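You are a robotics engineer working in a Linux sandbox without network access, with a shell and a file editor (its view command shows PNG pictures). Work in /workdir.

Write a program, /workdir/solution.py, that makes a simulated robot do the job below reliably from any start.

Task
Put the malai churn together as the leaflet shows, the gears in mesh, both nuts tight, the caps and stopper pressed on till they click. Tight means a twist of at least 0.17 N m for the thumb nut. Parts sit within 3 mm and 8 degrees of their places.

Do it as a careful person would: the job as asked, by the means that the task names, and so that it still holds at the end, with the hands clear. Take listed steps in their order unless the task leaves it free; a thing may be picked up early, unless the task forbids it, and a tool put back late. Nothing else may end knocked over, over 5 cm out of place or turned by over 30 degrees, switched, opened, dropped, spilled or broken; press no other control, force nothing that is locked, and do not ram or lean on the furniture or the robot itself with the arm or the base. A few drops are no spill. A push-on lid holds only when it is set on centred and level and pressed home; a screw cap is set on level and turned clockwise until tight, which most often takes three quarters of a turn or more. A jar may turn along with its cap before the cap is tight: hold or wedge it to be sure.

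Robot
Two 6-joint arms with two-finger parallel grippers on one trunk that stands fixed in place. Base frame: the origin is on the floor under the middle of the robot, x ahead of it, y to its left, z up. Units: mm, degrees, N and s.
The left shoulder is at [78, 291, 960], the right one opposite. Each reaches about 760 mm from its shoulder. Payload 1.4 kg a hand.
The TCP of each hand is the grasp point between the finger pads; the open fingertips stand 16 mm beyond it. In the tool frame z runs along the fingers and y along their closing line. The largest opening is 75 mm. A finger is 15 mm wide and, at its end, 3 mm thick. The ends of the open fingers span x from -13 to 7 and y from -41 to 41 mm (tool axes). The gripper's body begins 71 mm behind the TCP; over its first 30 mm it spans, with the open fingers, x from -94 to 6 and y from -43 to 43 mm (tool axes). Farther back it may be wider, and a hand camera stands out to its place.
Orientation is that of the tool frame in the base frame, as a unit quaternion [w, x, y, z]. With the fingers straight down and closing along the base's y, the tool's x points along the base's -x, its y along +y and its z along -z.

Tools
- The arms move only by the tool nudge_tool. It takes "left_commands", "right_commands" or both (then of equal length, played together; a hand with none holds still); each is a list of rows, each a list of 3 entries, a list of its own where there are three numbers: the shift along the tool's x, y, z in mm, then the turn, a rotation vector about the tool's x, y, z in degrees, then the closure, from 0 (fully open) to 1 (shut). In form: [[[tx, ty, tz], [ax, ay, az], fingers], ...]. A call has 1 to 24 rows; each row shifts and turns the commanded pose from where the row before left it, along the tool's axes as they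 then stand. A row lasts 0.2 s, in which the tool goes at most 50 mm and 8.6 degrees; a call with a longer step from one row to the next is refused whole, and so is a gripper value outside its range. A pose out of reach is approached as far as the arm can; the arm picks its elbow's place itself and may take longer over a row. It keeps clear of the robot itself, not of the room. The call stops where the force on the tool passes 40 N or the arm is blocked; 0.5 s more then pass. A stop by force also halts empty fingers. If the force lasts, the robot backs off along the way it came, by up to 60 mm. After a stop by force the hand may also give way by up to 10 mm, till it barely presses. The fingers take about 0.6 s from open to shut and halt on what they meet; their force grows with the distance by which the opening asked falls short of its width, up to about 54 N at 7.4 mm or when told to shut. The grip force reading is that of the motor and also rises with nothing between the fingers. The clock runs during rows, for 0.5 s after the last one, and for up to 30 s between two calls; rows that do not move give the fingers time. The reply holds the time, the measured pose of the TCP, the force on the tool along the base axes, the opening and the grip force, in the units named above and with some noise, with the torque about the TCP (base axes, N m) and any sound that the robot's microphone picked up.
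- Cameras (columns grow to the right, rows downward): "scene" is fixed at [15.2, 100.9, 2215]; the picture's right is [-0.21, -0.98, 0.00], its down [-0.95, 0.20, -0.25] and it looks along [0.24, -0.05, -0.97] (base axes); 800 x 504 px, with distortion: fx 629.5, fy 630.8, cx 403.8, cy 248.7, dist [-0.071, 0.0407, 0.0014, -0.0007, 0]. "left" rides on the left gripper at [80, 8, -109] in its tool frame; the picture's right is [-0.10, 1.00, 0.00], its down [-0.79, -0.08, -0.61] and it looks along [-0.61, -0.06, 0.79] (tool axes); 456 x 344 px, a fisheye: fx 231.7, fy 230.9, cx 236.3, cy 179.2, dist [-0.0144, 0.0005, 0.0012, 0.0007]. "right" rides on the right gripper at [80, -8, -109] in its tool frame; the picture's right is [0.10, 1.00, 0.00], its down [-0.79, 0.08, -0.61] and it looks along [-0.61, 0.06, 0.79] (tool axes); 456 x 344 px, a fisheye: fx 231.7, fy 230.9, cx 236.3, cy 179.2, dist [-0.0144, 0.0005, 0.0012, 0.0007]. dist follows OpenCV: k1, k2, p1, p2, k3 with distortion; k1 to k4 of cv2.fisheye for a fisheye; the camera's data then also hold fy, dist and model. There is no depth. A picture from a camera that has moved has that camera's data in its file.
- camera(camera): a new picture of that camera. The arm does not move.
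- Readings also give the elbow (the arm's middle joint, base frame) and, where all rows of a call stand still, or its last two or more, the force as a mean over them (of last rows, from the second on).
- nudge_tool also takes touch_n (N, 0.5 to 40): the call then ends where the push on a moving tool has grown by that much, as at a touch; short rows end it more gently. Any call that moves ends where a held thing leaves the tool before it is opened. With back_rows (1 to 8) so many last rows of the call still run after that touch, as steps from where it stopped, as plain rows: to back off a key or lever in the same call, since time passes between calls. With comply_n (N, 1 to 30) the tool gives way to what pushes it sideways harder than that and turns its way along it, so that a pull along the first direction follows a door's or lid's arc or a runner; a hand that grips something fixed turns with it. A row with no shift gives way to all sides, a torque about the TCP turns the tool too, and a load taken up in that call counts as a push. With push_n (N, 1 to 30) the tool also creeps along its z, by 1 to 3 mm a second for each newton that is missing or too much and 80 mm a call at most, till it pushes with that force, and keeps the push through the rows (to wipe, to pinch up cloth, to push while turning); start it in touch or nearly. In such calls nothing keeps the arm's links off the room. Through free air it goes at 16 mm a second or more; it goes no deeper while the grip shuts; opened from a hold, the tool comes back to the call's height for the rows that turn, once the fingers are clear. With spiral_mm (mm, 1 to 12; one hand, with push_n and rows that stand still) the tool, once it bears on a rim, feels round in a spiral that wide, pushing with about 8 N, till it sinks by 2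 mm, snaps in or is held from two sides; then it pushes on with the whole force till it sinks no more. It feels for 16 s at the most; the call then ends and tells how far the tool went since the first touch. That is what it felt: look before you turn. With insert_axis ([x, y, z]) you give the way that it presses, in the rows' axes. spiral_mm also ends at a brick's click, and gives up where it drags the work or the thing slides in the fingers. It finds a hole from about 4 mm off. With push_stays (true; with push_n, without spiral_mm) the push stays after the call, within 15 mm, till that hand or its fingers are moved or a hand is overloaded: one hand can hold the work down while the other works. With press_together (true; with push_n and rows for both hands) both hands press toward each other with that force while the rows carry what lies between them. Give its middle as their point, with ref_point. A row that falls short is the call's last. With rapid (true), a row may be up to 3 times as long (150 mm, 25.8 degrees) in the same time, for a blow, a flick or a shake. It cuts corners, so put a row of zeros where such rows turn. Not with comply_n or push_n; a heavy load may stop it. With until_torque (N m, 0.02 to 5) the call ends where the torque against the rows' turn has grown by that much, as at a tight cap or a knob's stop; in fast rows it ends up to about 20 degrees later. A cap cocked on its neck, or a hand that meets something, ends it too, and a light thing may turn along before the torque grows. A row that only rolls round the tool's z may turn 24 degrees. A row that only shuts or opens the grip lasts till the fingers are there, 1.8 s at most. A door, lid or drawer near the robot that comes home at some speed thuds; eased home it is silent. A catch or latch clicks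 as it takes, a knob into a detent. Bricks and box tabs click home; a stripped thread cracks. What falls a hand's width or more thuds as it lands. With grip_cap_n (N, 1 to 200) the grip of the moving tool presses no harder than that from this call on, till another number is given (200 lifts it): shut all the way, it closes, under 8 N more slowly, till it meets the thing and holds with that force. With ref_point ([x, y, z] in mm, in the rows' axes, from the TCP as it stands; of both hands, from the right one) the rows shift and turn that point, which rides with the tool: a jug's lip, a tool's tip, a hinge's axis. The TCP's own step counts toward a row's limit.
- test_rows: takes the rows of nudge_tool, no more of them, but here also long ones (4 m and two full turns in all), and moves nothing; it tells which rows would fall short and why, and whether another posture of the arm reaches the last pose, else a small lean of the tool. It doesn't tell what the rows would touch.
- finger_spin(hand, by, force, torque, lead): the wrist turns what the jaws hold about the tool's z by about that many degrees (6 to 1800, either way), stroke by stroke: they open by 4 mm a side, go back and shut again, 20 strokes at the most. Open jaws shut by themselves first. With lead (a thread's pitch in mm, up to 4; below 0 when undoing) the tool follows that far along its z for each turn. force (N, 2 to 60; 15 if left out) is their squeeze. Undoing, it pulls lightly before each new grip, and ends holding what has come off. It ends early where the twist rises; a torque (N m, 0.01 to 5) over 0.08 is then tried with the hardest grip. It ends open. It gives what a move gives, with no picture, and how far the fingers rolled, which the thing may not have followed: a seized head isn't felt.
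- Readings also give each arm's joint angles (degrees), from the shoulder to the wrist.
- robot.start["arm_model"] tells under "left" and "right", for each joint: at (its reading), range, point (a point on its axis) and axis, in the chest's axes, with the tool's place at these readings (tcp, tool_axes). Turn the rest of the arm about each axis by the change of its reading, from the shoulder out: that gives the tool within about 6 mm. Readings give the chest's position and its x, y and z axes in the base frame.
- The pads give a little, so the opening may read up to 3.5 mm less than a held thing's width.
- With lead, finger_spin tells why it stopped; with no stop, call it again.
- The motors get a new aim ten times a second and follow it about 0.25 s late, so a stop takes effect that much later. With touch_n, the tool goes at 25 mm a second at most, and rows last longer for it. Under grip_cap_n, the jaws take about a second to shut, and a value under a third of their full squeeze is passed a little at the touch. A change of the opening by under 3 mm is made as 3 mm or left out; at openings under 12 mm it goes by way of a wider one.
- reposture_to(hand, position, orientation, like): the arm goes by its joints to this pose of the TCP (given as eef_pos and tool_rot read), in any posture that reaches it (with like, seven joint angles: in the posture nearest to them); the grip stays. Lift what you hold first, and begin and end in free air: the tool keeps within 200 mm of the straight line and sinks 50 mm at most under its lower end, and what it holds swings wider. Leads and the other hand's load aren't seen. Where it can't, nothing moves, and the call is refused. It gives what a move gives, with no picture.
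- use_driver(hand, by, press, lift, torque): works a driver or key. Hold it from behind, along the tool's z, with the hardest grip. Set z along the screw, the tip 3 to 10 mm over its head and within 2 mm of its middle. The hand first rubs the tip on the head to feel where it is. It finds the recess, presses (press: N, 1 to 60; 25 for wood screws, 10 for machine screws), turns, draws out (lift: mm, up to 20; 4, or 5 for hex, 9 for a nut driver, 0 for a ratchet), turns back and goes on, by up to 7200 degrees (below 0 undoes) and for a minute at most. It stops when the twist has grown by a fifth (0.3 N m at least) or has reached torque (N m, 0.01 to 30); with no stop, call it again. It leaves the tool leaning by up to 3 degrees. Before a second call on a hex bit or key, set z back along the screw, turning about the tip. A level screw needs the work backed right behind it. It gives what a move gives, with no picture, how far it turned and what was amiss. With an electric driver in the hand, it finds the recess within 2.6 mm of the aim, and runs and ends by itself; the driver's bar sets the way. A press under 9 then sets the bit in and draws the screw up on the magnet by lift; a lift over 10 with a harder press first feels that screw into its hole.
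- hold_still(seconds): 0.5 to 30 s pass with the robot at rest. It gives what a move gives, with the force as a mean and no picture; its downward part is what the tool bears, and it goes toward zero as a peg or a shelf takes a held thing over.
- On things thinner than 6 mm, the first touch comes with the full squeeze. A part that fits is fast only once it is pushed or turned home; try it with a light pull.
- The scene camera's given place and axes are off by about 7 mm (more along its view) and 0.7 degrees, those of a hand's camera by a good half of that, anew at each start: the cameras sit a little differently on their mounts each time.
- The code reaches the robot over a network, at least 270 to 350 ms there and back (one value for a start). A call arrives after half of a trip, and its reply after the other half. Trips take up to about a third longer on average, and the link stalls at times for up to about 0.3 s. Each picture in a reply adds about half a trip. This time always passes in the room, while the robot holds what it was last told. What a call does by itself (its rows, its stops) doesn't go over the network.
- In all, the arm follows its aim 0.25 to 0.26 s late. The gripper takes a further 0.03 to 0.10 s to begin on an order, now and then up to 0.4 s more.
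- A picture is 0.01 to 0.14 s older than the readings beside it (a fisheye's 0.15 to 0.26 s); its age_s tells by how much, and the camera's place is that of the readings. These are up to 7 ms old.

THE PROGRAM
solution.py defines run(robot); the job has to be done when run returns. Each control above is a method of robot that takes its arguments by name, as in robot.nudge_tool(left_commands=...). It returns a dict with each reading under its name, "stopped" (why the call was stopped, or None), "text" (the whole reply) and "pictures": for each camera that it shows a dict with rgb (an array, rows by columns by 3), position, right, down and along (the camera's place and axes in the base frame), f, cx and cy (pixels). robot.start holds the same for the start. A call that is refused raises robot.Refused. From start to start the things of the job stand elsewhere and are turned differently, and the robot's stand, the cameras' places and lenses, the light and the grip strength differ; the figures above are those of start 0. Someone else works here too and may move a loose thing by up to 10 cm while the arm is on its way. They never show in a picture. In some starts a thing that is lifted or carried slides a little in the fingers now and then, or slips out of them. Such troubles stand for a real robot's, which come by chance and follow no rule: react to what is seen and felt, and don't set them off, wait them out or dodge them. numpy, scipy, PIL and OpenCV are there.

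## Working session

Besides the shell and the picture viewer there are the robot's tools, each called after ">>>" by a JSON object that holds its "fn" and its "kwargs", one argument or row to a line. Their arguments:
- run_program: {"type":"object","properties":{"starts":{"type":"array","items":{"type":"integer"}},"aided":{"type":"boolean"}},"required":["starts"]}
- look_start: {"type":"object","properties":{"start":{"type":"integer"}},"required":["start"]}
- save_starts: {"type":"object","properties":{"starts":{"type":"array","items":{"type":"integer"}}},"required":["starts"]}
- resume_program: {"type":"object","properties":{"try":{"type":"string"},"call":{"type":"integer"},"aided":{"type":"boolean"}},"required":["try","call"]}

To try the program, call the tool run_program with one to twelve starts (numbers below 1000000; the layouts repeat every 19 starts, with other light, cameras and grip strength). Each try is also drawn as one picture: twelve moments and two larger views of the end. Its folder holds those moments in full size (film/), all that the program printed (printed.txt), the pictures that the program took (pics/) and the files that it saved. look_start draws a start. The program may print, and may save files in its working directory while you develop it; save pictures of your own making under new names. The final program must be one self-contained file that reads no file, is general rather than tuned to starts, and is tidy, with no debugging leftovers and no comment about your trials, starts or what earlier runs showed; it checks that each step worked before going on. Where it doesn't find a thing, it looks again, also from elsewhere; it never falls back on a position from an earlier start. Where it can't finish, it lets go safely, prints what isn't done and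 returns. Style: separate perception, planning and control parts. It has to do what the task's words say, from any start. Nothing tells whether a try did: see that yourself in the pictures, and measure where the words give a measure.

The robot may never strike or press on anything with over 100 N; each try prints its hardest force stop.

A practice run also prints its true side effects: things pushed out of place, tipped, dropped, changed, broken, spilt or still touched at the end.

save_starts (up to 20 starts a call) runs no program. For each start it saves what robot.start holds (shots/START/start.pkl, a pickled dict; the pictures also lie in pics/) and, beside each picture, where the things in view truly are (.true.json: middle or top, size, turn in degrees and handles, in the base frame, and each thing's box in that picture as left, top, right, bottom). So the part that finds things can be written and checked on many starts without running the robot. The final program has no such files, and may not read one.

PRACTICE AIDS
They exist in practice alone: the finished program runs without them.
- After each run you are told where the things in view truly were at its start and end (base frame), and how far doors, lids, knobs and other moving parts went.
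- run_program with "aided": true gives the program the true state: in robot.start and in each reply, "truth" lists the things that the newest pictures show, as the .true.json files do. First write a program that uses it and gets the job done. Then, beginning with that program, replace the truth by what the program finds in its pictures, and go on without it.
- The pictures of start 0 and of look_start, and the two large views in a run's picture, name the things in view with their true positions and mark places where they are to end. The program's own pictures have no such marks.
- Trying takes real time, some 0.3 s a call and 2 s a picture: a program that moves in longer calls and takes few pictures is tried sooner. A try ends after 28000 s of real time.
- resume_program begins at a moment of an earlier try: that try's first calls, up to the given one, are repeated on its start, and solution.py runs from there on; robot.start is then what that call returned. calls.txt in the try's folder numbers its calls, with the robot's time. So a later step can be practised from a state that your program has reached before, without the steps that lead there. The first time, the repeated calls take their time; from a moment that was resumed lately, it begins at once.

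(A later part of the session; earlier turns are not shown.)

View /workdir/tmp/v66.png

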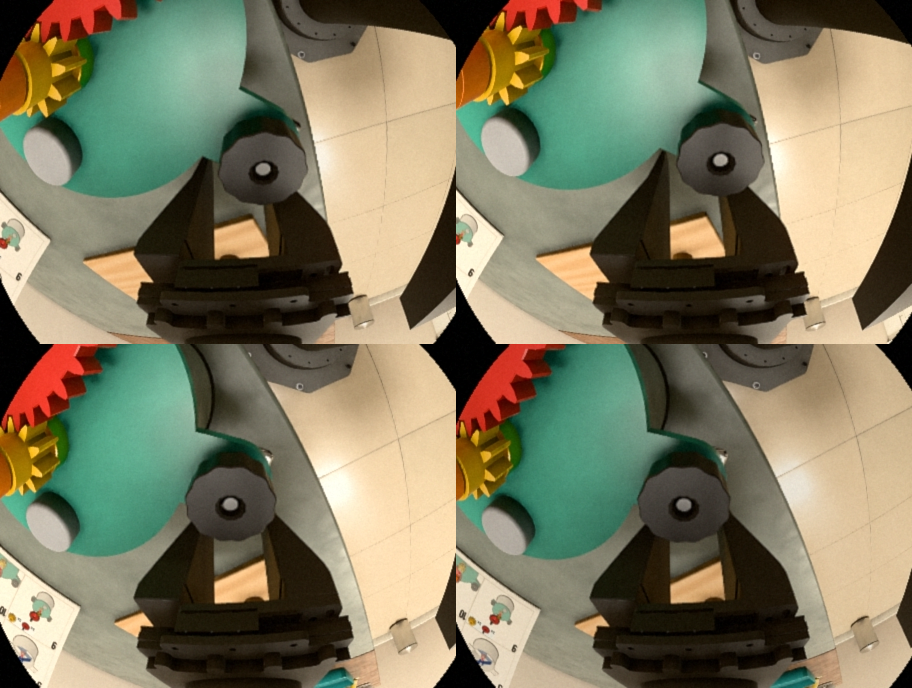

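```bash
cd /workdir; cat src/d_perception.py
```

```text
# ======================================================================================================
# Perception: pictures, and fitting solids to their edges
# ======================================================================================================

LINEAR = np.round((np.arange(256) / 255) ** 2.2 * 65535).astype(np.uint16)
VIEW_SLOP = np.diag(np.array([0.4, 0.4, 0.4, 0.1, 0.1, 0.1]) ** 2)  # how far a camera may be from its modelled pose


def camera_pose(picture):
    axes = np.array([picture["right"], picture["down"], picture["along"]]).T
    return pose(picture["position"], Rotation.from_matrix(axes).as_matrix())


def sample(image, uv):
    flat = uv.reshape(len(uv), -1, 2).astype(np.float32)
    values = cv2.remap(image, flat, None, cv2.INTER_LINEAR, borderMode=cv2.BORDER_REPLICATE)
    return values.reshape(uv.shape[:-1] + image.shape[2:]).astype(np.float32)


def fill_hull(mask, uv, value):
    cv2.fillConvexPoly(mask, cv2.convexHull(np.round(uv * 16).astype(np.int32)), value, shift=4)


def tints(light):
    """Maps of the colours that matter, from a picture in linear light in which the bare table is 1."""
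    r, g, b = cv2.split(cv2.pow(light.astype(np.float32) / 5, 1 / 2.2))
    grey = (r + g + b) / 3
    small = cv2.resize(np.uint8(np.clip(200 * grey, 0, 255)), None, fx=0.25, fy=0.25, interpolation=cv2.INTER_AREA)
    bright = np.log((grey + 0.03) / (cv2.resize(cv2.medianBlur(small, 25), grey.shape[::-1]) / np.float32(200) + 0.03))
    u, v = (r - g) / (3 * grey + 0.12), (b - g) / (3 * grey + 0.12)
    red, blue = ramp(u + 1.5 * v, 0.06, 0.14) * ramp(u, 0.08, 0.14), ramp(v, 0.06, 0.12)
    orange, yellow = ramp(u + 0.55 * v, 0.08, 0.12) * (1 - red), ramp(-v - 1.1 * u, 0, 0.05) * ramp(-v, 0.09, 0.15)
    dull = ramp(u, 0.075, 0.05) * ramp(np.abs(v), 0.07, 0.045)
    soft_u, soft_v = (cv2.GaussianBlur(c, (0, 0), 1.0) for c in (u, v))
    return {"red": red, "blue": blue, "orange": orange, "yellow": yellow, "teal": ramp(-u, 0.05, 0.11) * (1 - blue),
            "black": ramp(bright, -0.4, -0.7) * (1 - np.maximum.reduce([red, blue, orange, yellow])),
            "white": ramp(bright, 0.1, 0.3) * dull * ramp(u, 0.005, 0.015), "paper": ramp(grey, 0.5, 0.65) * ramp(u, 0.01, 0.02) * dull,
            "grey": ramp(soft_u + soft_v, 0.008, 0.02) * dull * ramp(bright, -0.9, -0.6), "table": ramp(np.abs(soft_u), 0.024, 0.012)}


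@functools.lru_cache(maxsize=48)
def tint_of(view, colour):
    return np.uint8(255 * tints(view.light / view.arm.white)[colour])


def softened(view):
    return cv2.GaussianBlur(255 * cv2.pow(view.light / np.float32(65535), 1 / 2.2), (0, 0), 0.8)


def warmth(view):
    r, g, b = cv2.split(softened(view))
    return (r - b) / (r + g + b + 30)


def woodness(view):
    return ramp(warmth(view) - view.arm.cast, 0.025, 0.11)


def steepness(view):
    grey = np.log(softened(view).mean(2) + 30)
    return np.tanh(cv2.magnitude(cv2.Sobel(grey, -1, 1, 0), cv2.Sobel(grey, -1, 0, 1)))


@functools.lru_cache(maxsize=5)
def ridges(view):
    """For eight directions, how clearly each pixel lies on or next to an edge that runs across that direction."""
    level = 258 * cv2.pow(view.light / np.float32(65535) + 0.01, 0.45)
    gx, gy = (cv2.Sobel(level, -1, *order, scale=1 / 8) for order in ((1, 0), (0, 1)))
    xx, xy, yy = ((a * b).sum(2) for a, b in ((gx, gx), (gx, gy), (gy, gy)))
    whole = xx + yy + 1e-3
    crest = ramp(whole / cv2.dilate(whole, np.ones((3, 3))), 0.4, 0.85) * whole / (whole + 5 ** 2) * view.valid
    across = [(xx * c * c + 2 * xy * c * s + yy * s * s) / whole for c, s in circle(1, n=16)[:8].tolist()]
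    return np.array([np.uint8(255 * cv2.GaussianBlur(crest * ramp(share, 0.7, 0.92), (0, 0), 1.1)) for share in across])


class View:
    """A picture of a hand camera, with the state of its arm at the time."""

    def __init__(self, picture, arm, strangers):
        self.light = cv2.GaussianBlur(LINEAR[picture["rgb"]], (0, 0), 0.6)
        self.focal, self.centre = np.array([picture["f"], picture["fy"]]), np.array([picture["cx"], picture["cy"]])
        self.lens = np.concatenate([np.asarray(picture["dist"], float)[::-1], [1.0]])
        self.arm, self.q, self.width, self.strangers = arm, arm.q.copy(), arm.width, strangers
        self.held, self.torques = arm.held, arm.kin.gravity(self.q)
        self.locate()
        self.mask_robot()

    def locate(self):
        self.T = self.arm.kin.fk(self.q, load=self.torques) @ self.arm.mount

    @property
    def tool(self):
        return self.T @ inv(self.arm.mount)

    def mask_robot(self):
        """Leaves valid what is neither the lens's rim, nor the own hand, nor the other arm."""
        valid = np.zeros(self.light.shape[:2], np.uint8)
        cv2.circle(valid, tuple(np.rint(self.centre).astype(int).tolist()), 230, 1, -1)
        seen = lambda P: self.pixels(apply(inv(self.arm.mount), P))
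        for side in (1, -1):
            rings = [seen([[x, side * (self.width / 2 + y), z] for x in (far, near) for y in (inner, outer)])
                     for z, far, near, inner, outer in FINGER]
            for a, b in zip(rings, rings[1:]):
                fill_hull(valid, np.vstack([a, b]), 0)
        fill_hull(valid, seen([[x, y, z] for x in (-90, 8) for y in np.linspace(-75, 75, 7) for z in (-64, -130)]), 0)
        X = apply(inv(self.T), self.strangers[:, :3])
        for x, r in zip(X, self.strangers[:, 3] * self.focal[0] / np.linalg.norm(X, axis=1)):
            if x[2] > 0:
                cv2.circle(valid, tuple(np.rint(self.pixels(x)).astype(int).tolist()), int(1.15 * r) + 3, 0, -1)
        self.valid = cv2.erode(valid, np.ones((3, 3), np.uint8), borderValue=0, borderType=cv2.BORDER_CONSTANT)

    def past_cargo(self):
        """A copy of this view in which the part in the hand is not valid either."""
        view, covered = copy.copy(self), np.zeros_like(self.valid)
        for z0, z1, loops in self.held.body.solid.prisms if self.held else ():
            corners = [[*xy, z] for xy in loops[0][0] for z in (z0, z1)]
            fill_hull(covered, self.project(apply(self.tool @ self.held.T, corners)), 1)
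        view.valid = self.valid * (1 - cv2.dilate(covered, cv2.getStructuringElement(cv2.MORPH_ELLIPSE, (7, 7))))
        return view

    def tint(self, colour):
        """How much each pixel looks like the colour (0 to 1)."""
        return tint_of(self, colour) / np.float32(255)

    def pixels(self, X):
        r = np.maximum(np.hypot(X[..., 0], X[..., 1]), 1e-9)
        t = np.arctan2(r, X[..., 2])
        return X[..., :2] * (t * np.polyval(self.lens, t * t) / r)[..., None] * self.focal + self.centre

    def project(self, P):
        return self.pixels(apply(inv(self.T), P))

    def rays(self, uv):
        e = (np.asarray(uv, float) - self.centre) / self.focal
        t = bent = np.maximum(np.linalg.norm(e, axis=-1, keepdims=True), 1e-9)
        for _ in range(3):
            t = bent / np.polyval(self.lens, t * t)
        return np.concatenate([e / bent * np.sin(t), np.cos(t)], -1) @ self.T[:3, :3].T

    def shows(self, uv):
        ij = np.rint(uv).astype(int)
        return self.valid[ij[..., 1].clip(0, len(self.valid) - 1), ij[..., 0].clip(0, self.valid.shape[1] - 1)] > 0


class Edges:
    """Points on a model's edges, as a camera at pose T sees them."""

    def __init__(self, view, T, points, tangents, outward, lengths):
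        self.view, self.points = view, points
        X = apply(inv(T), points)
        self.uv = view.pixels(X)
        flow = (view.pixels(X[:, None] + 0.01 * T[:3, :3]) - self.uv[:, None]) / 0.01
        self.flow, along = flow, np.einsum("nij,ni->nj", flow, tangents)
        normals = unit(along)[:, ::-1] * [1, -1]
        gain = np.einsum("nij,nj->ni", flow, normals)
        sign = np.where((gain * outward).sum(1) < 0, -1.0, 1.0)[:, None]
        self.normals, self.gain = normals * sign, gain * sign
        self.shares = np.minimum(np.linalg.norm(along, axis=1) * lengths / 2.5, 1.0)

    def seek(self, reach, tint=None, masked=True):
        """Finds the picture's edge beside each point. A tint (0 to 1) tells which pixels look like the model."""
        steps = np.arange(-reach - 1, reach + 1.01, 0.5)
        grid = self.uv[:, None] + steps[:, None] * self.normals[:, None]
        beside = self.normals[:, None, ::-1] * [1, -1]
        profile = sum(sample(self.view.light if tint is None else tint, grid + k * beside) for k in (-1, 0, 1)) / 3
        if tint is None:
            level = profile.mean((1, 2))[:, None] / 65535 + 0.01
            slope = np.linalg.norm(profile[:, 2:] - profile[:, :-2], axis=2) / 565 / level ** 0.55
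        else:
            slope = np.maximum(profile[:, :-2] - profile[:, 2:], 0) * 150
        peak = (slope[:, 1:-1] >= slope[:, :-2]) & (slope[:, 1:-1] > slope[:, 2:])
        if masked:
            peak &= self.view.shows(grid[:, 2:-2])
        steps, height = steps[2:-2], slope[:, 1:-1]
        k = np.argmax(peak * height / (height + 15) * np.exp(-0.5 * (steps / (0.6 * reach)) ** 2), axis=1)
        i = np.arange(len(k))
        a, b, c = slope[i, k], slope[i, k + 1], slope[i, k + 2]
        self.strengths = peak[i, k] * b * b / (b * b + 10 ** 2)
        self.offsets = peak[i, k] * (steps[k] + 0.25 * (a - c) / np.minimum(a - 2 * b + c, -1e-6))
        scale = reach / 4
        self.weights = self.shares * self.strengths / (1 + (self.offsets / scale) ** 2) / max(scale, 0.5) ** 2
        return self

    def match(self, shifts, parts=1.0):
        """For each shift of the model, how much of the edges' length comes to lie on edges of the picture.

        Each point goes its part of the shift, and counts as much."""
        view, step = self.view, len(self.uv) // 150 + 1
        parts = np.broadcast_to(parts, len(self.uv))[::step]
        ways = np.rint(np.arctan2(self.normals[::step, 1], self.normals[::step, 0]) * 8 / np.pi).astype(int) % 8
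        uv = self.uv[::step, None] + 0.5 + shifts @ self.flow[::step] * parts[:, None, None]
        uv = uv.astype(int).clip(0, np.array(view.valid.shape[::-1]) - 1)
        return step * (self.shares[::step] * parts) @ ridges(view)[ways[:, None], uv[..., 1], uv[..., 0]] / 255

    def equations(self, origin):
        """Normal equations for shifting the model and turning it about the origin."""
        A = np.c_[self.gain, np.radians(np.cross(self.points - origin, self.gain))]
        return (A.T * self.weights) @ A, (A.T * self.weights) @ self.offsets

    def support(self, within=0.7):
        """How much of the edges' length the picture bears out, and their whole length."""
        return np.array([self.shares @ (self.strengths * np.exp(-0.5 * (self.offsets / within) ** 2)), self.shares.sum()])


def edges_of(body, view, others=(), outline_only=False):
    """The edges of a body that a view shows, or None."""
    solid, eye, R = body.solid, view.T[:3, 3], body.T[:3, :3]
    i, occluding = solid.visible(apply(inv(body.T), eye))
    i = i[occluding] if outline_only else i
    i = i[view.shows(view.project(apply(body.T, solid.points[i])))]
    for other in others:
        into = inv(other.T)
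        P, seen_from = apply(into @ body.T, solid.points[i]), apply(into, eye)
        i = i[~other.solid.hides(P + 1.8 * unit(seen_from - P), seen_from)]
    if len(i) < 4:
        return None
    return Edges(view, view.T, apply(body.T, solid.points[i]), solid.tangents[i] @ R.T, solid.outward[i] @ R.T,
                 solid.lengths[i])


def support(body, views, others=(), reach=2):
    """The share of a body's edges that the views bear out."""
    seen = [edges_of(body, view, others) for view in views]
    borne, whole = sum((edges.seek(reach).support(0.35 * reach) for edges in seen if edges), np.array([0.0, 3.0]))
    return borne / whole


def lattice(reach, heights=(0,)):
    """Level shifts by up to reach, at each of the heights."""
    steps = np.linspace(-reach, reach, 2 * min(round(reach), 9) + 1)
    return np.array(list(itertools.product(steps, steps, heights)))


def slide(body, views, others, shifts, costs=0.0):
    """Moves a body by that one of the shifts with which its edges match best, less its cost. Returns how well they do."""
    seen = [edges for edges in (edges_of(body, view, others) for view in views) if edges]
    scores = sum((edges.match(shifts) for edges in seen), np.zeros(len(shifts))) / sum((e.shares.sum() for e in seen), 10.0)
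    scores = scores - costs
    body.T = shifted(body.T, shifts[np.argmax(scores)])
    return scores.max()


def loosened(H, b, slop):
    """Normal equations of a view, given that its camera's pose has the covariance slop."""
    M = np.linalg.inv(np.eye(6) + H @ slop)
    return M @ H, M @ b


def information(spread, R=None, lever=(0, 0, 0)):
    """The weight of a guess of a pose that is off by spread: shifts, then turns, along the axes of R.

    The turns are about the point at lever from the pose's origin."""
    A = np.eye(6)
    A[:3, 3:] = np.radians(np.cross(np.eye(3), lever)).T
    A = np.kron(np.eye(2), np.eye(3) if R is None else R.T) @ A / np.asarray(spread, float)[:, None]
    return A.T @ A


def fit(body, views, weight, others=(), reaches=(4, 3, 2, 2), guess=None, riders=(), slop=VIEW_SLOP):
    """Moves a body onto its edges in the views, held to the guess by weight. Returns the share borne out.

    Others may hide the body. Riders move with it, and their edges count too."""
    guess, group = body.T if guess is None else guess, [body, *riders]
    for reach in reaches:
        H, b, tally = weight.copy(), -weight @ difference(body.T, guess), np.array([0.0, 3.0])
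        for view in views:
            Hv, bv = np.zeros((6, 6)), np.zeros(6)
            for member in group:
                edges = edges_of(member, view, [o for o in others if o is not member])
                if edges is not None:
                    Hm, bm = edges.seek(reach).equations(body.T[:3, 3])
                    Hv, bv, tally = Hv + Hm, bv + bm, tally + edges.support()
            Hv, bv = loosened(Hv, bv, slop)
            H, b = H + Hv, b + bv
        move(group, nudged(body.T, np.linalg.solve(H, b)) @ inv(body.T))
    return tally[0] / tally[1]


# ======================================================================================================
# Perception: where the cameras sit and where the arms truly are
# ======================================================================================================

def finger_outline(width):
    """The fingers' outline as the hand's own camera sees it: points, tangents, outward directions, lengths."""
    z, far, near, inner, outer = FINGER[:8].T
    corners = np.vstack([np.c_[far, inner, z][6::-1], [[near[0], inner[0], z[0]]], np.c_[near, outer, z]])
    sides = np.diff(corners, axis=0)
    count = np.ceil(np.linalg.norm(sides, axis=1) / 1.2).astype(int)
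    points = np.vstack([c + s * (np.arange(n)[:, None] + 0.5) / n for c, s, n in zip(corners, sides, count)])
    points = points + [0, width / 2, 0]
    tangents = np.repeat(unit(sides), count, axis=0)
    outward = np.cross(tangents, points - [80, 0, -109])
    both = lambda v: np.vstack([v, v * [1, -1, 1]])
    return both(points), both(tangents), both(outward), np.full(2 * len(points), 1.2)


def find_mount(views, given):
    """The camera's pose on its hand, from pictures of the fingers at several openings, and the share borne out."""
    weight, mount = information([3.3, 2.3, 4.3, 0.25, 0.2, 0.15]), given
    darks = [np.clip((0.09 - v.light.max(2) / np.float32(65535)) / 0.06, 0, 1) for v in views]
    for reach in (28, 22, 16, 12, 8, 5, 3, 3, 2, 2, 2):
        H, b, tally = weight.copy(), -weight @ difference(mount, given), np.zeros(2)
        for view, dark in zip(views, darks):
            edges = Edges(view, mount, *finger_outline(view.width)).seek(reach, dark if reach > 3 else None, False)
            Hv, bv = edges.equations(mount[:3, 3])
            H, b, tally = H + Hv, b - bv, tally + edges.support()
        mount = nudged(mount, np.linalg.solve(H, b))
    return mount, tally[0] / tally[1]


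def calibrate(arms, views, landmarks, others, reaches):
    """Adjusts the arms' errors and the landmarks' places on the table till all views agree."""
    n, level = len(Kinematics.USUAL_ERRORS), [0, 1, 5]
    first = {arm: k * n for k, arm in enumerate(arms)}
    base = n * len(arms)
    weight = block_diag(*[arm.kin.weight for arm in arms], np.eye(3 * len(landmarks)) / 50 ** 2)
    slopes = {view: -view.arm.kin.slopes(view.q, np.eye(4)) for view in views}
    woods = {view: woodness(view) for view in views} if reaches[0] > 5 else {}
    for reach in reaches:
        H = weight.copy()
        b = -weight[:, :base] @ np.concatenate([arm.kin.errors - Kinematics.USUAL_ERRORS for arm in arms])
        for view, (k, mark) in itertools.product(views, enumerate(landmarks)):
            edges = edges_of(mark, view, [o for o in others if o is not mark], bool(woods) and reach > 3)
            if edges is None:
                continue
            origin = view.tool[:3, 3]
            edges.seek(reach, woods.get(view) if reach > 3 else None)
            Hv, bv = loosened(*edges.equations(origin), VIEW_SLOP * max(1.0, reach / 3) ** 2)
            J = np.zeros((6, len(weight)))
            J[:, first[view.arm]:first[view.arm] + n] = slopes[view]
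            J[level, base + 3 * k + np.arange(3)] = 1
            J[:3, base + 3 * k + 2] = np.radians(np.cross(EZ, origin - mark.T[:3, 3]))
            H, b = H + J.T @ Hv @ J, b + J.T @ bv
        x = np.linalg.solve(H, b)
        for arm in arms:
            arm.kin.errors = arm.kin.errors + x[first[arm]:first[arm] + n]
        for mark, (dx, dy, turn) in zip(landmarks, x[base:].reshape(-1, 3)):
            mark.T = nudged(mark.T, np.array([dx, dy, 0, 0, 0, turn]))
        for view in views:
            view.locate()
```

```bash
cd /workdir; awk '/===== ring/{f=1} /===== bush/{f=0} f' runs/035_start56/log.txt | grep -v "regained\|trim" | cut -c1-165 | head -42; echo; awk '/===== ring/{f=1} /===== bush/{f=0} f' runs/035_start57/log.txt | grep -v "regained\|trim\|pot \|churn" | cut -c1-150 | head -90
```

```text
[413 47s] ===== ring ck_413 rss 292 wall 721
[416 52s] RESTAGE ring tilt 55 -> 35 score 2.9 [ 405.2  -331.13  756.49] cost 2.5 [3.0]
[421 52s] confirm ring borne 0.63 alike 0.76 [-1.54 -0.25 -0.24 -0.15 -0.6  -0.29] 
[422 52s]  at [-0.65  0.13  5.31 -0.05  0.54  0.14] lean 14 right [  2.  27. 131.  38.  88.  -0.]
[428 52s]  closed [-2.32 -3.4   4.3  -1.43  2.22  0.64] 0.0 22.7
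[430 52s] TROUBLE the ring is not where it was ck_430 rss 292
[442 53s] examine ring [ 220.28 -292.55] ('0.83', 'ring', 'tilt 0', True, '') [178, 177, 176]
[450 59s] RESTAGE ring tilt 0 -> 10 score 7.0 [ 405.35 -330.03  751.96] cost 3.5 [3.0]
[453 59s] confirm ring borne 0.84 alike 0.86 [-0.96 -0.62 -0.04  0.04 -0.07  0.  ] 
[454 59s]  at [-1.24 -0.32  6.56 -0.12  0.72 -0.06] lean 20 right [  8.  32. 129.  41.  94.  -5.]
[460 59s]  closed [-14.27  -2.69   2.54  -0.88   5.54   0.03] 0.0 22.7
[462 59s] TROUBLE the ring is not where it was ck_462 rss 303
[477 60s] examine ring [ 223.32 -291.08] ('0.79', 'ring', 'tilt 0', True, '') [151, 177, 150]
[492 83s] RESTAGE by dragging ring 1.1635834909646579 [-13.86   8.     0.  ] lean 15
[495 83s] confirm ring borne 0.68 alike 0.81 [-1.36  0.32 -0.11 -0.03  0.01  0.  ] 
[496 83s]  at [-0.61  1.75  3.72  0.08  0.16 -0.22] lean 15 right [  7.  21. 140.  34.  82. -53.]
[499 83s]  drag from [2.   1.37 0.49] [-2.8 -1.8  3. ]
[500 83s]  drag to [14.78 -2.93 -0.6 ] [ 5.6 -5.3  8.7] 
[509 84s] examine ring [ 225.6  -285.62] ('0.82', 'ring', 'tilt 0', True, '') [151, 177, 176]
[517 90s] RESTAGE ring tilt 0 -> 15 score 7.4 [ 405.4  -329.67  752.93] cost 3.5 [3.0]
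[520 91s] confirm ring borne 0.84 alike 0.86 [-1.72 -0.08 -0.05  0.01 -0.07  0.  ] 
[521 91s]  at [-0.73 -0.01  5.32 -0.03  0.04 -0.07] lean 20 right [  4.  32. 129.  41.  90.   4.]
[527 91s]  closed [-7.34 -0.12  2.3  -0.06  2.3  -0.15] 20.0 22.7
[528 91s]  taken 0.50 [-1.76  0.22 -0.62  0.08 -0.33  0.03] off grip [-8.27  0.22  0.43  0.09 -2.03 -0.05] 
[531 91s]  held 0.61 [ 0.01  0.08 -0.14  0.    0.09  0.  ] 
[533 91s]  put high -0.0 [ 1.76 -0.83  0.01 -0.13 -0.46 -0.03] lean 7 [-5.  -1.3  2. ]
[543 92s] examine ring [ 406.63 -330.94] ('0.65', 'ring', 'tilt 0', True, '') [151, 150, 152]
[546 92s] MOUNT right score 23.0 lean 0
[550 92s] confirm ring borne 0.73 alike 0.77 [-0.19  0.3  -0.05  0.03  0.04 -0.  ] 
[551 92s]  at [-0.06 -0.02  4.32  0.08 -0.04 -0.04] lean 0 right [-4. 42. 98. 42. 91. -4.]
[557 92s]  closed [ 0.13 -0.58  0.64 -0.18  0.09  0.02] 20.4 22.7
[558 92s]  taken 0.53 [ 0.14 -0.    0.08  0.15  0.23  0.  ] off grip [-0.03 -0.01  0.94  0.22  0.13  0.03] 
[561 92s]  held 0.62 [-0.05 -0.06 -0.17 -0.05  0.05  0.  ] 
[561 92s]  pot 0.53 [ 0.91 -0.98 -0.58 -0.33 -0.68 -0.24] [328.06 -31.25 739.58]
[561 92s]  lid [-0.04 -0.11 85.44 -0.05  0.05 -0.03]
[561 93s]  spindle yaw -156.2 top [ 0.07 -0.14] [0. 0.] 
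[564 93s]  held 0.57 [-0.01 -0.01  0.09  0.    0.04  0.  ] 
[564 93s]  pot 0.50 [ 0.75  0.44  0.16 -0.04 -0.05 -0.21] [329.03 -30.78 739.68]
[564 93s]  lid [ 0.02 -0.1  85.41 -0.06  0.05  0.02]
[564 93s]  spindle yaw -156.1 top [ 0.17 -0.17] [0. 0.] 
[564 93s]  hover gap 5.7 miss [0.95 1.46] turn [-0.04 -0.24 -0.09]
[567 93s]  held 0.55 [ 0.01  0.03 -0.05 -0.02 -0.12 -0.  ] 

[424 51s] ===== ring ck_424 rss 303 wall 764
[424 51s] MOUNT right score 17.1 lean 0
[429 51s] confirm ring borne 0.73 alike 0.50 [-1.18 -0.02 -0.02 -0.02  0.03  0.  ] 
[430 51s]  at [0.06 1.09 3.47 0.18 0.09 0.06] lean 0 right [ 2. 67. 50. 65. 90.  3.]
[436 51s]  closed [-0.63  0.55  0.71 -0.16  0.37  0.13] 20.0 22.7
[437 51s]  taken 0.25 [-1.37 -0.13 -0.08 -0.05 -0.44  0.  ] off grip [-2.11 -0.11  0.62 -0.3  -0.81  0.12] 
[440 51s]  SLID 0.18 0.34 [ 0.24 -0.05  7.22  0.43 -0.65 -0.01]
[440 51s]  held 0.34 [-0.19 -0.13 -7.85  0.07 -0.77  0.01] 
[440 51s]  lid [-0.1  -0.13 85.42 -0.06  0.08 -0.03]
[440 51s]  spindle yaw -153.1 top [0.5  0.32] [1. 0.] 
[443 51s]  held 0.35 [-0.04 -0.08  0.02  0.04  0.04  0.  ] 
[443 51s]  lid [-0.06 -0.12 85.41 -0.08  0.05 -0.04]
[443 51s]  spindle yaw -153.8 top [0.08 0.78] [0. 1.] 
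[443 51s]  hover gap 8.2 miss [1.62 2.06] turn [ 0.19 -0.29  0.11]
[450 52s]  held 0.30 [-0.01 -0.06  0.05  0.    0.   -0.  ] 
[450 52s]  lid [ 0.02 -0.11 85.42 -0.1   0.04 -0.07]
[450 52s]  spindle yaw -154.4 top [0.19 0.91] [0. 1.] 
[450 52s]  hover gap 8.2 miss [0.05 0.28] turn [-0.14 -0.02  0.03]
[451 52s]  dip to -8.4 of 5.0 [-2.3 -3.2  7.8]
[452 52s]  dip to -8.3 of 5.0 [-4.4 -6.1  8.8]
[453 52s]  dip to -8.5 of 5.0 [-3.4 -4.2  9.5]
[454 52s]  dip to -8.3 of 5.0 [-3.2 -4.  11.4]
[456 52s]  wiggled to -8.3 of 5.0 [-2.2 -2.2 10.8]
[457 52s]  wiggled to -8.3 of 5.0 [ 0.1 -0.2 11.2]
[462 52s]  held 0.32 [0.   0.05 0.19 0.02 0.15 0.  ] 
[462 52s]  lid [-0.05 -0.07 85.46 -0.03  0.04 -0.06]
[462 52s]  spindle yaw -154.1 top [0.09 0.85] [0. 1.] 
[465 52s]  held 0.34 [ 0.01  0.05 -0.18 -0.   -0.03 -0.  ] 
[465 52s]  lid [-0.03 -0.09 85.43 -0.05  0.04 -0.04]
[465 52s]  spindle yaw -153.0 top [0.18 0.92] [0. 1.] 
[465 52s]  hover gap 8.2 miss [2.66 2.36] turn [ 0.24 -0.68 -0.32]
[473 52s]  held 0.35 [ 0.01 -0.03 -0.02 -0.02 -0.14 -0.  ] 
[473 52s]  lid [-0.03 -0.11 85.41 -0.09  0.05 -0.06]
[473 52s]  spindle yaw -152.1 top [0.18 0.93] [0. 1.] 
[473 52s]  hover gap 8.0 miss [1.36 1.47] turn [-0.19 -0.08 -0.19]
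[481 52s]  held 0.36 [-0.03  0.09 -0.01  0.04  0.17  0.  ] 
[481 52s]  lid [-0.08 -0.15 85.41 -0.11  0.08 -0.11]
[481 52s]  spindle yaw -151.1 top [0.18 1.01] [0. 1.] 
[481 52s]  hover gap 7.7 miss [ 0.21 -0.21] turn [-0.34  0.15 -0.12]
[482 52s]  dip to -8.3 of 5.0 [-4.7 -4.4  6.9]
[483 52s]  dip to -8.3 of 5.0 [-3.2 -2.7  8.9]
[484 52s]  dip to -8.4 of 5.0 [-4.3 -4.4  9.7]
[485 52s]  dip to -8.1 of 5.0 [-3.5 -4.2 11.3]
[487 52s]  wiggled to -8.2 of 5.0 [-1.3 -0.5 11.3]
[488 52s]  wiggled to -8.1 of 5.0 [-0.7  0.  11.1]
[492 52s]  held 0.32 [ 0.02 -0.08  0.2  -0.03 -0.22 -0.  ] 
[492 52s]  lid [-0.04 -0.06 85.46 -0.04  0.03 -0.05]
[492 52s]  spindle yaw -151.2 top [0.02 0.83] [0. 1.] 
[495 53s]  held 0.31 [-0.   -0.03 -0.11  0.    0.04  0.  ] 
[495 53s]  lid [-0.05 -0.11 85.43 -0.07  0.06 -0.05]
[495 53s]  spindle yaw -150.7 top [0.07 0.85] [0. 1.] 
[495 53s]  hover gap 7.8 miss [1.03 0.63] turn [ 0.09 -0.22 -0.04]
[497 53s]  held 0.32 [ 0.    0.07 -0.03  0.02  0.02  0.  ] 
[497 53s]  lid [-0.03 -0.13 85.41 -0.1   0.05 -0.05]
[497 53s]  spindle yaw -151.8 top [0.12 0.88] [0. 1.] 
[497 53s]  hover gap 7.8 miss [0.19 0.58] turn [0.18 0.13 0.02]
[498 53s]  dip to -8.3 of 5.0 [-4.3 -4.7  7. ]
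[499 53s]  dip to -8.3 of 5.0 [-5.  -5.3  7.9]
[500 53s]  dip to -8.3 of 5.0 [-4.1 -5.5 10. ]
[501 53s]  dip to -8.3 of 5.0 [-3.4 -4.2 11. ]
[503 53s]  wiggled to -8.4 of 5.0 [-1.  -1.1 11.1]
[504 53s]  wiggled to -8.4 of 5.0 [-0.6 -1.7 10.9]
[506 53s] TROUBLE the ring does not go into its place ck_506 rss 303
[508 53s]    SHORT nt angles: [44.6, 43.8, 0.0, 56.6, 86.6, 89.7, 5.6]
right_elbow: [204.0, -157.8, 1150.9]
right hand out of reach, approached as far as the arm can: row 6 (row 6: joint 4 at its end (1 is at the shoulder); short by 3.0 mm and 0.0 degrees)
right joints allow a t
[509 53s] TROUBLE the right arm fell short: out of reach ck_509 rss 303
[513 53s]  held 0.32 [-0.03  0.06  0.14  0.02  0.46 -0.  ] 
[515 53s]  put high 7.9 [ 1.44 -0.65  8.04  0.14 -0.96 -0.26] lean 0 [ 5.5 -0.8  7.9]
[516 53s]  put high 7.5 [ 1.85 -0.4   7.66  0.15 -0.97 -0.13] lean 0 [-8.7 -1.   5.5]
[517 53s]  put high 7.6 [ 1.94 -0.32  7.73  0.15 -0.95 -0.13] lean 0 [-7.8 -1.1  6. ]
[527 54s] examine ring [ 517.57 -282.1 ] ('0.67', 'ring', 'tilt 0', True, '') [152, 150, 150]
[535 54s]  lid [-0.02  0.01 85.54  0.03 -0.03  0.04]
[535 54s]  spindle yaw -152.2 top [0.91 0.9 ] [1. 1.] 
[535 54s]  lid [-0.01  0.01 85.55  0.02 -0.02 -0.  ]
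[535 54s]  spindle yaw -153.5 top [0.27 0.89] [0. 1.] 
[535 54s]  lid [-0.    0.   85.54  0.02 -0.01 -0.  ]
[535 54s]  spindle yaw -154.8 top [0.19 0.85] [0. 1.] 
[535 55s] MOUNT right score 19.8 lean 0
[540 55s] confirm ring borne 0.59 alike 0.48 [-0.69  0.01 -0.18  0.04  0.01  0.  ] 
[541 55s]  at [-0.32  0.79  3.59  0.11  0.22 -0.  ] lean 0 right [  6.  66.  51.  65.  90. -39.]
[550 55s]  closed [ 0.74 -0.42  0.63 -0.32  0.06 -0.  ] 20.2 22.7
[551 55s]  taken 0.47 [ 0.12 -0.   -0.03 -0.06 -0.3   0.  ] off grip [ 0.36  0.01  0.61 -0.26 -0.55 -0.  ] 
[554 55s]  held 0.67 [-0.1  -0.04 -0.41  0.06  0.51 -0.  ] 
[554 55s]  lid [-0.    0.01 85.49  0.01  0.01 -0.03]
[554 55s]  spindle yaw -155.8 top [0.1  0.89] [0. 1.] 
[557 55s]  held 0.58 [-0.01  0.2  -0.09 -0.11 -0.16  0.  ] 
[557 56s]  lid [-0.04  0.05 85.49  0.03  0.04 -0.01]
[557 56s]  spindle yaw -155.6 top [0.06 0.98] [0. 1.] 
```

```bash
cd /workdir; awk '/===== spindle cap/{f=1} /===== axle cap/{f=0} f' runs/035_start55/log.txt | grep -v "regained\|trim" | cut -c1-165 | head -40; echo; awk '/===== bush/{f=1} /===== stopper/{f=0} f' runs/035_start65/log.txt | grep -v "regained\|trim" | cut -c1-150 | head -24; grep -h WRUNG runs/035_*/log.txt | cut -d' ' -f4- | tr '\n' ';' | cut -c1-1800
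```

```text
[920 60s] ===== spindle cap ck_920 rss 301 wall 2776
[950 176s] RESTAGE by dragging spindle cap 0.5652789553347765 [16.  0.  0.] lean 51
[953 176s] confirm spindle cap borne 0.63 alike 0.83 [-1.42  0.03 -0.02 -0.03 -0.02 -0.  ] 
[954 176s]  at [-2.51 -0.17  2.52 -0.4   0.82 -0.45] lean 51 right [ 22.  47. 121.  54.  51. -33.]
[954 176s]  drag from [-4.65 -0.21  0.56] [ 1.2 -1.4  3.5]
[955 176s]  drag to [ 4.6   1.36 -1.54] [-3.8  0.9  3.1] 
[959 176s] examine spindle cap [ 184.66 -160.7 ] ('0.76', 'spindle cap', 'tilt 0', True, '') [214]
[986 291s] RESTAGE by dragging spindle cap 0.924298817736228 [8. 0. 0.] lean 39
[989 291s] confirm spindle cap borne 0.71 alike 0.82 [-1.56  0.06 -0.01 -0.13 -0.05 -0.  ] 
[990 291s]  at [-3.39 -0.24  1.96  0.05  1.08 -0.33] lean 39 right [ 26.  40. 124.  49.  60. -20.]
[990 291s]  drag from [-5.66 -0.2   0.03] [ 0.9 -0.7  4.2]
[991 291s]  drag to [ 4.77 -0.24 -1.25] [-6.3 -0.2  3.1] 
[995 291s] examine spindle cap [ 182.78 -168.56] ('0.72', 'spindle cap', 'tilt 0', True, '') [216]
[995 364s] RESTAGE spindle cap tilt 0 -> 5 score 4.8 [ 360.54 -120.37  750.69] cost 5.0 [3.0, True]
[999 364s] confirm spindle cap borne 0.73 alike 0.88 [-2.09 -0.38 -0.03  0.05  0.13  0.  ] 
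[1000 364s]  at [ 0.55 -0.16  4.9   0.08 -0.12  0.04] lean 37 right [ 18.  42. 123.  48.  67.  26.]
[1006 364s]  closed [ 0.65  0.65  5.13 -0.04  0.89 -0.12] 14.9 15.9
[1007 364s]  taken 0.59 [-0.07 -0.01  0.    0.03  0.05  0.02] off grip [-2.42  0.03  4.31 -0.17 -0.53 -0.15] 
[1010 364s]  held 0.69 [-0.08  0.03  0.15 -0.02  0.08 -0.02] 
[1012 364s]  put high -0.1 [ 0.    0.62 -0.14  0.06  0.    0.03] lean 32 [-0.1  1.1  2.7]
[1022 365s] examine spindle cap [ 360.22 -119.6 ] ('0.63', 'spindle cap', 'tilt 0', True, '') [151, 151, 149]
[1022 365s] MOUNT right score 18.8 lean 26
[1025 365s] confirm spindle cap borne 0.53 alike 0.90 [-0.42  0.37 -0.01 -0.02  0.05  0.  ] 
[1026 365s]  at [-0.25  0.84  5.04  0.15 -0.44  0.11] lean 26 right [ 29.  24. 130.   1.  84.  -6.]
[1030 365s]  closed [-0.89  0.1   0.69 -0.2  -0.17  0.13] 14.6 15.9
[1031 365s]  taken 0.32 [ 0.67  0.03 -0.31 -0.01  0.27  0.  ] off grip [ 0.26  0.06  0.67 -0.15  0.24  0.22] 
[1034 365s]  held 0.56 [-0.    0.02 -0.13 -0.05  0.43  0.02] 
[1034 366s]  pot 0.47 [-0.31  0.33  1.08  0.1   0.22  0.17] [392.18  45.69 740.67]
[1034 366s]  lid [-0.   -0.02 85.48 -0.06  0.02 -0.03]
[1034 366s]  spindle yaw -151.0 top [-0.09  0.48] [0. 0.] 
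[1037 366s]  held 0.61 [-0.08  0.02 -0.02 -0.01 -0.08  0.01] 
[1037 366s]  pot 0.47 [-0.68 -0.28 -0.2  -0.16 -0.01  0.02] [391.61  45.43 740.46]
[1037 366s]  lid [-0.    0.01 85.5  -0.05  0.03 -0.01]
[1037 366s]  spindle yaw -150.6 top [-0.05  0.56] [0. 0.] 
[1037 366s]  hover gap 6.3 miss [0.64 0.07] turn [-0.41  0.36  0.57]
[1038 366s]  dip to 2.5 of 5.0 [-2.1 -1.3  1.6]
[1039 366s]  dip to 3.7 of 5.0 [0.4 0.3 3.6]
[1040 366s]  dip to 6.3 of 5.0 [-2.7 -1.4  3.5]
[1040 366s]  DOWN [-1.29 -0.86  2.18 -0.66  0.66 -0.66] [-2.7 -1.4  3.5]
[1041 366s]    press 8 [ 0.1  1.3 10.7] [389.96  42.57 881.77] 25.8 14.6

[377 38s] ===== bush ck_377 rss 287 wall 689
[378 40s] RESTAGE bush tilt 91 -> 90 score 15.8 [ 368.46 -191.92  761.8 ] cost 1.0 [0.0]
[381 40s] confirm bush borne 0.40 alike 0.61 [-1.93 -0.02 -0.24  0.1   2.16 -1.41] 
[382 40s]  at [-2.35  1.23  3.5   0.18  0.52 -0.17] lean 11 right [ -5.  27. 131.  34.  90.   1.]
[394 41s]  closed [-0.89  0.8   0.19 -0.07  0.28 -0.  ] 21.2 23.6
[395 41s]  taken 0.27 [ 0.18  0.37  0.16  0.38  0.18 -2.12] off grip [-0.4   0.37  0.32  0.29  0.03 -2.14] 
[398 41s]  held 0.62 [-0.17  0.06  0.72 -0.05  0.08  0.31] 
[400 41s]  put high -1.0 [ 1.15  1.03 -0.9   0.21 -0.36  0.13] lean 9 [-0.3  0.6  1.9]
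[410 42s] examine bush [ 362.83 -193.14] ('0.42', 'bush', 'tilt 89', False, '') [153, 154, 154]
[411 43s] RESTAGE bush tilt 89 -> 15 score 10.1 [ 361.16 -192.98  752.05] cost 1.0 [0.0]
[414 43s] confirm bush borne 0.44 alike 0.55 [-3.27 -0.42  0.67  0.06 -0.14  1.14] 
[415 43s]  at [ 1.34  0.57  5.96  0.15 -0.31  0.04] lean 39 right [ 19.  14. 154. -28.  89.   3.]
[423 43s]  closed [-0.67  1.    0.39 -0.18  0.35  0.32] 21.2 23.6
[424 43s]  taken 0.35 [-1.88 -0.09  1.62  0.67  0.35  0.81] off grip [-1.8  -0.13  2.07  0.79 -0.    1.01] 
[426 43s]    !! stopped in row 4 (right hand): the held thing left the tool; the commanded pose is now the measured one None
[427 43s] TROUBLE the right arm fell short: stopped in row 4 (right hand): the held thing left the tool; the commanded pose is now the measured one ck
[443 44s] examine bush [ 379.84 -186.59] ('0.55', 'bush', 'tilt 0', True, '') [153, 154, 154]
[444 45s] MOUNT right score 19.7 lean 0
[448 45s] confirm bush borne 0.28 alike 0.52 [-0.32  0.34 -0.02 -0.06 -0.    0.  ] 
[449 45s]  at [-0.38  0.31  4.19  0.07  0.04  0.16] lean 0 right [ 23.  36. 105.  39.  90. -21.]
[453 45s]  closed [ 0.23 -2.23  0.57 -0.45  0.07 -0.1 ] 22.7 23.6
[454 45s]  taken 0.29 [ 0.83  0.46 -0.04  0.19  0.05  0.  ] off grip [-0.52  0.53  0.62 -0.16 -0.36  0.05] 
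[457 45s]  held 0.40 [ 0.1  -0.01 -0.06  0.13  0.54 -0.  ] 
[457 45s]  pot 0.57 [ 0.58  0.09 -0.24  0.25 -0.61  0.1 ] [307.46   3.29 739.22]
0.39 over 0.11, turned 1, height -0.0;0.33 over 0.11, turned 12, height -0.0;0.14 over 0.12, turned 31, height 1.0;0.41 over 0.11, turned 27, height 0.2;0.40 over 0.11, turned 16, height 0.3;0.13 over 0.11, turned 31, height 3.4;0.39 over 0.11, turned 14, height 0.2;0.37 over 0.10, turned 5, height 0.3;0.40 over 0.11, turned 4, height 0.3;0.37 over 0.10, turned 4, height 0.3;0.12 over 0.10, turned 34, height 1.2;0.41 over 0.11, turned 24, height 0.2;0.38 over 0.11, turned 8, height 0.3;0.11 over 0.10, turned 31, height 1.2;0.37 over 0.10, turned 5, height -0.2;0.33 over 0.09, turned 7, height -0.0;0.35 over 0.08, turned 13, height 0.3;0.35 over 0.09, turned 19, height 0.3;0.34 over 0.09, turned 2, height 0.3;0.36 over 0.09, turned 2, height 0.3;0.36 over 0.10, turned 15, height 0.3;0.38 over 0.10, turned 7, height 0.3;0.36 over 0.10, turned 8, height 0.1;0.38 over 0.08, turned 2, height 0.3;0.35 over 0.09, turned 5, height 0.3;0.36 over 0.10, turned 5, height 0.1;0.35 over 0.11, turned 12, height 0.1;0.40 over 0.11, turned 1, height 0.3;
```

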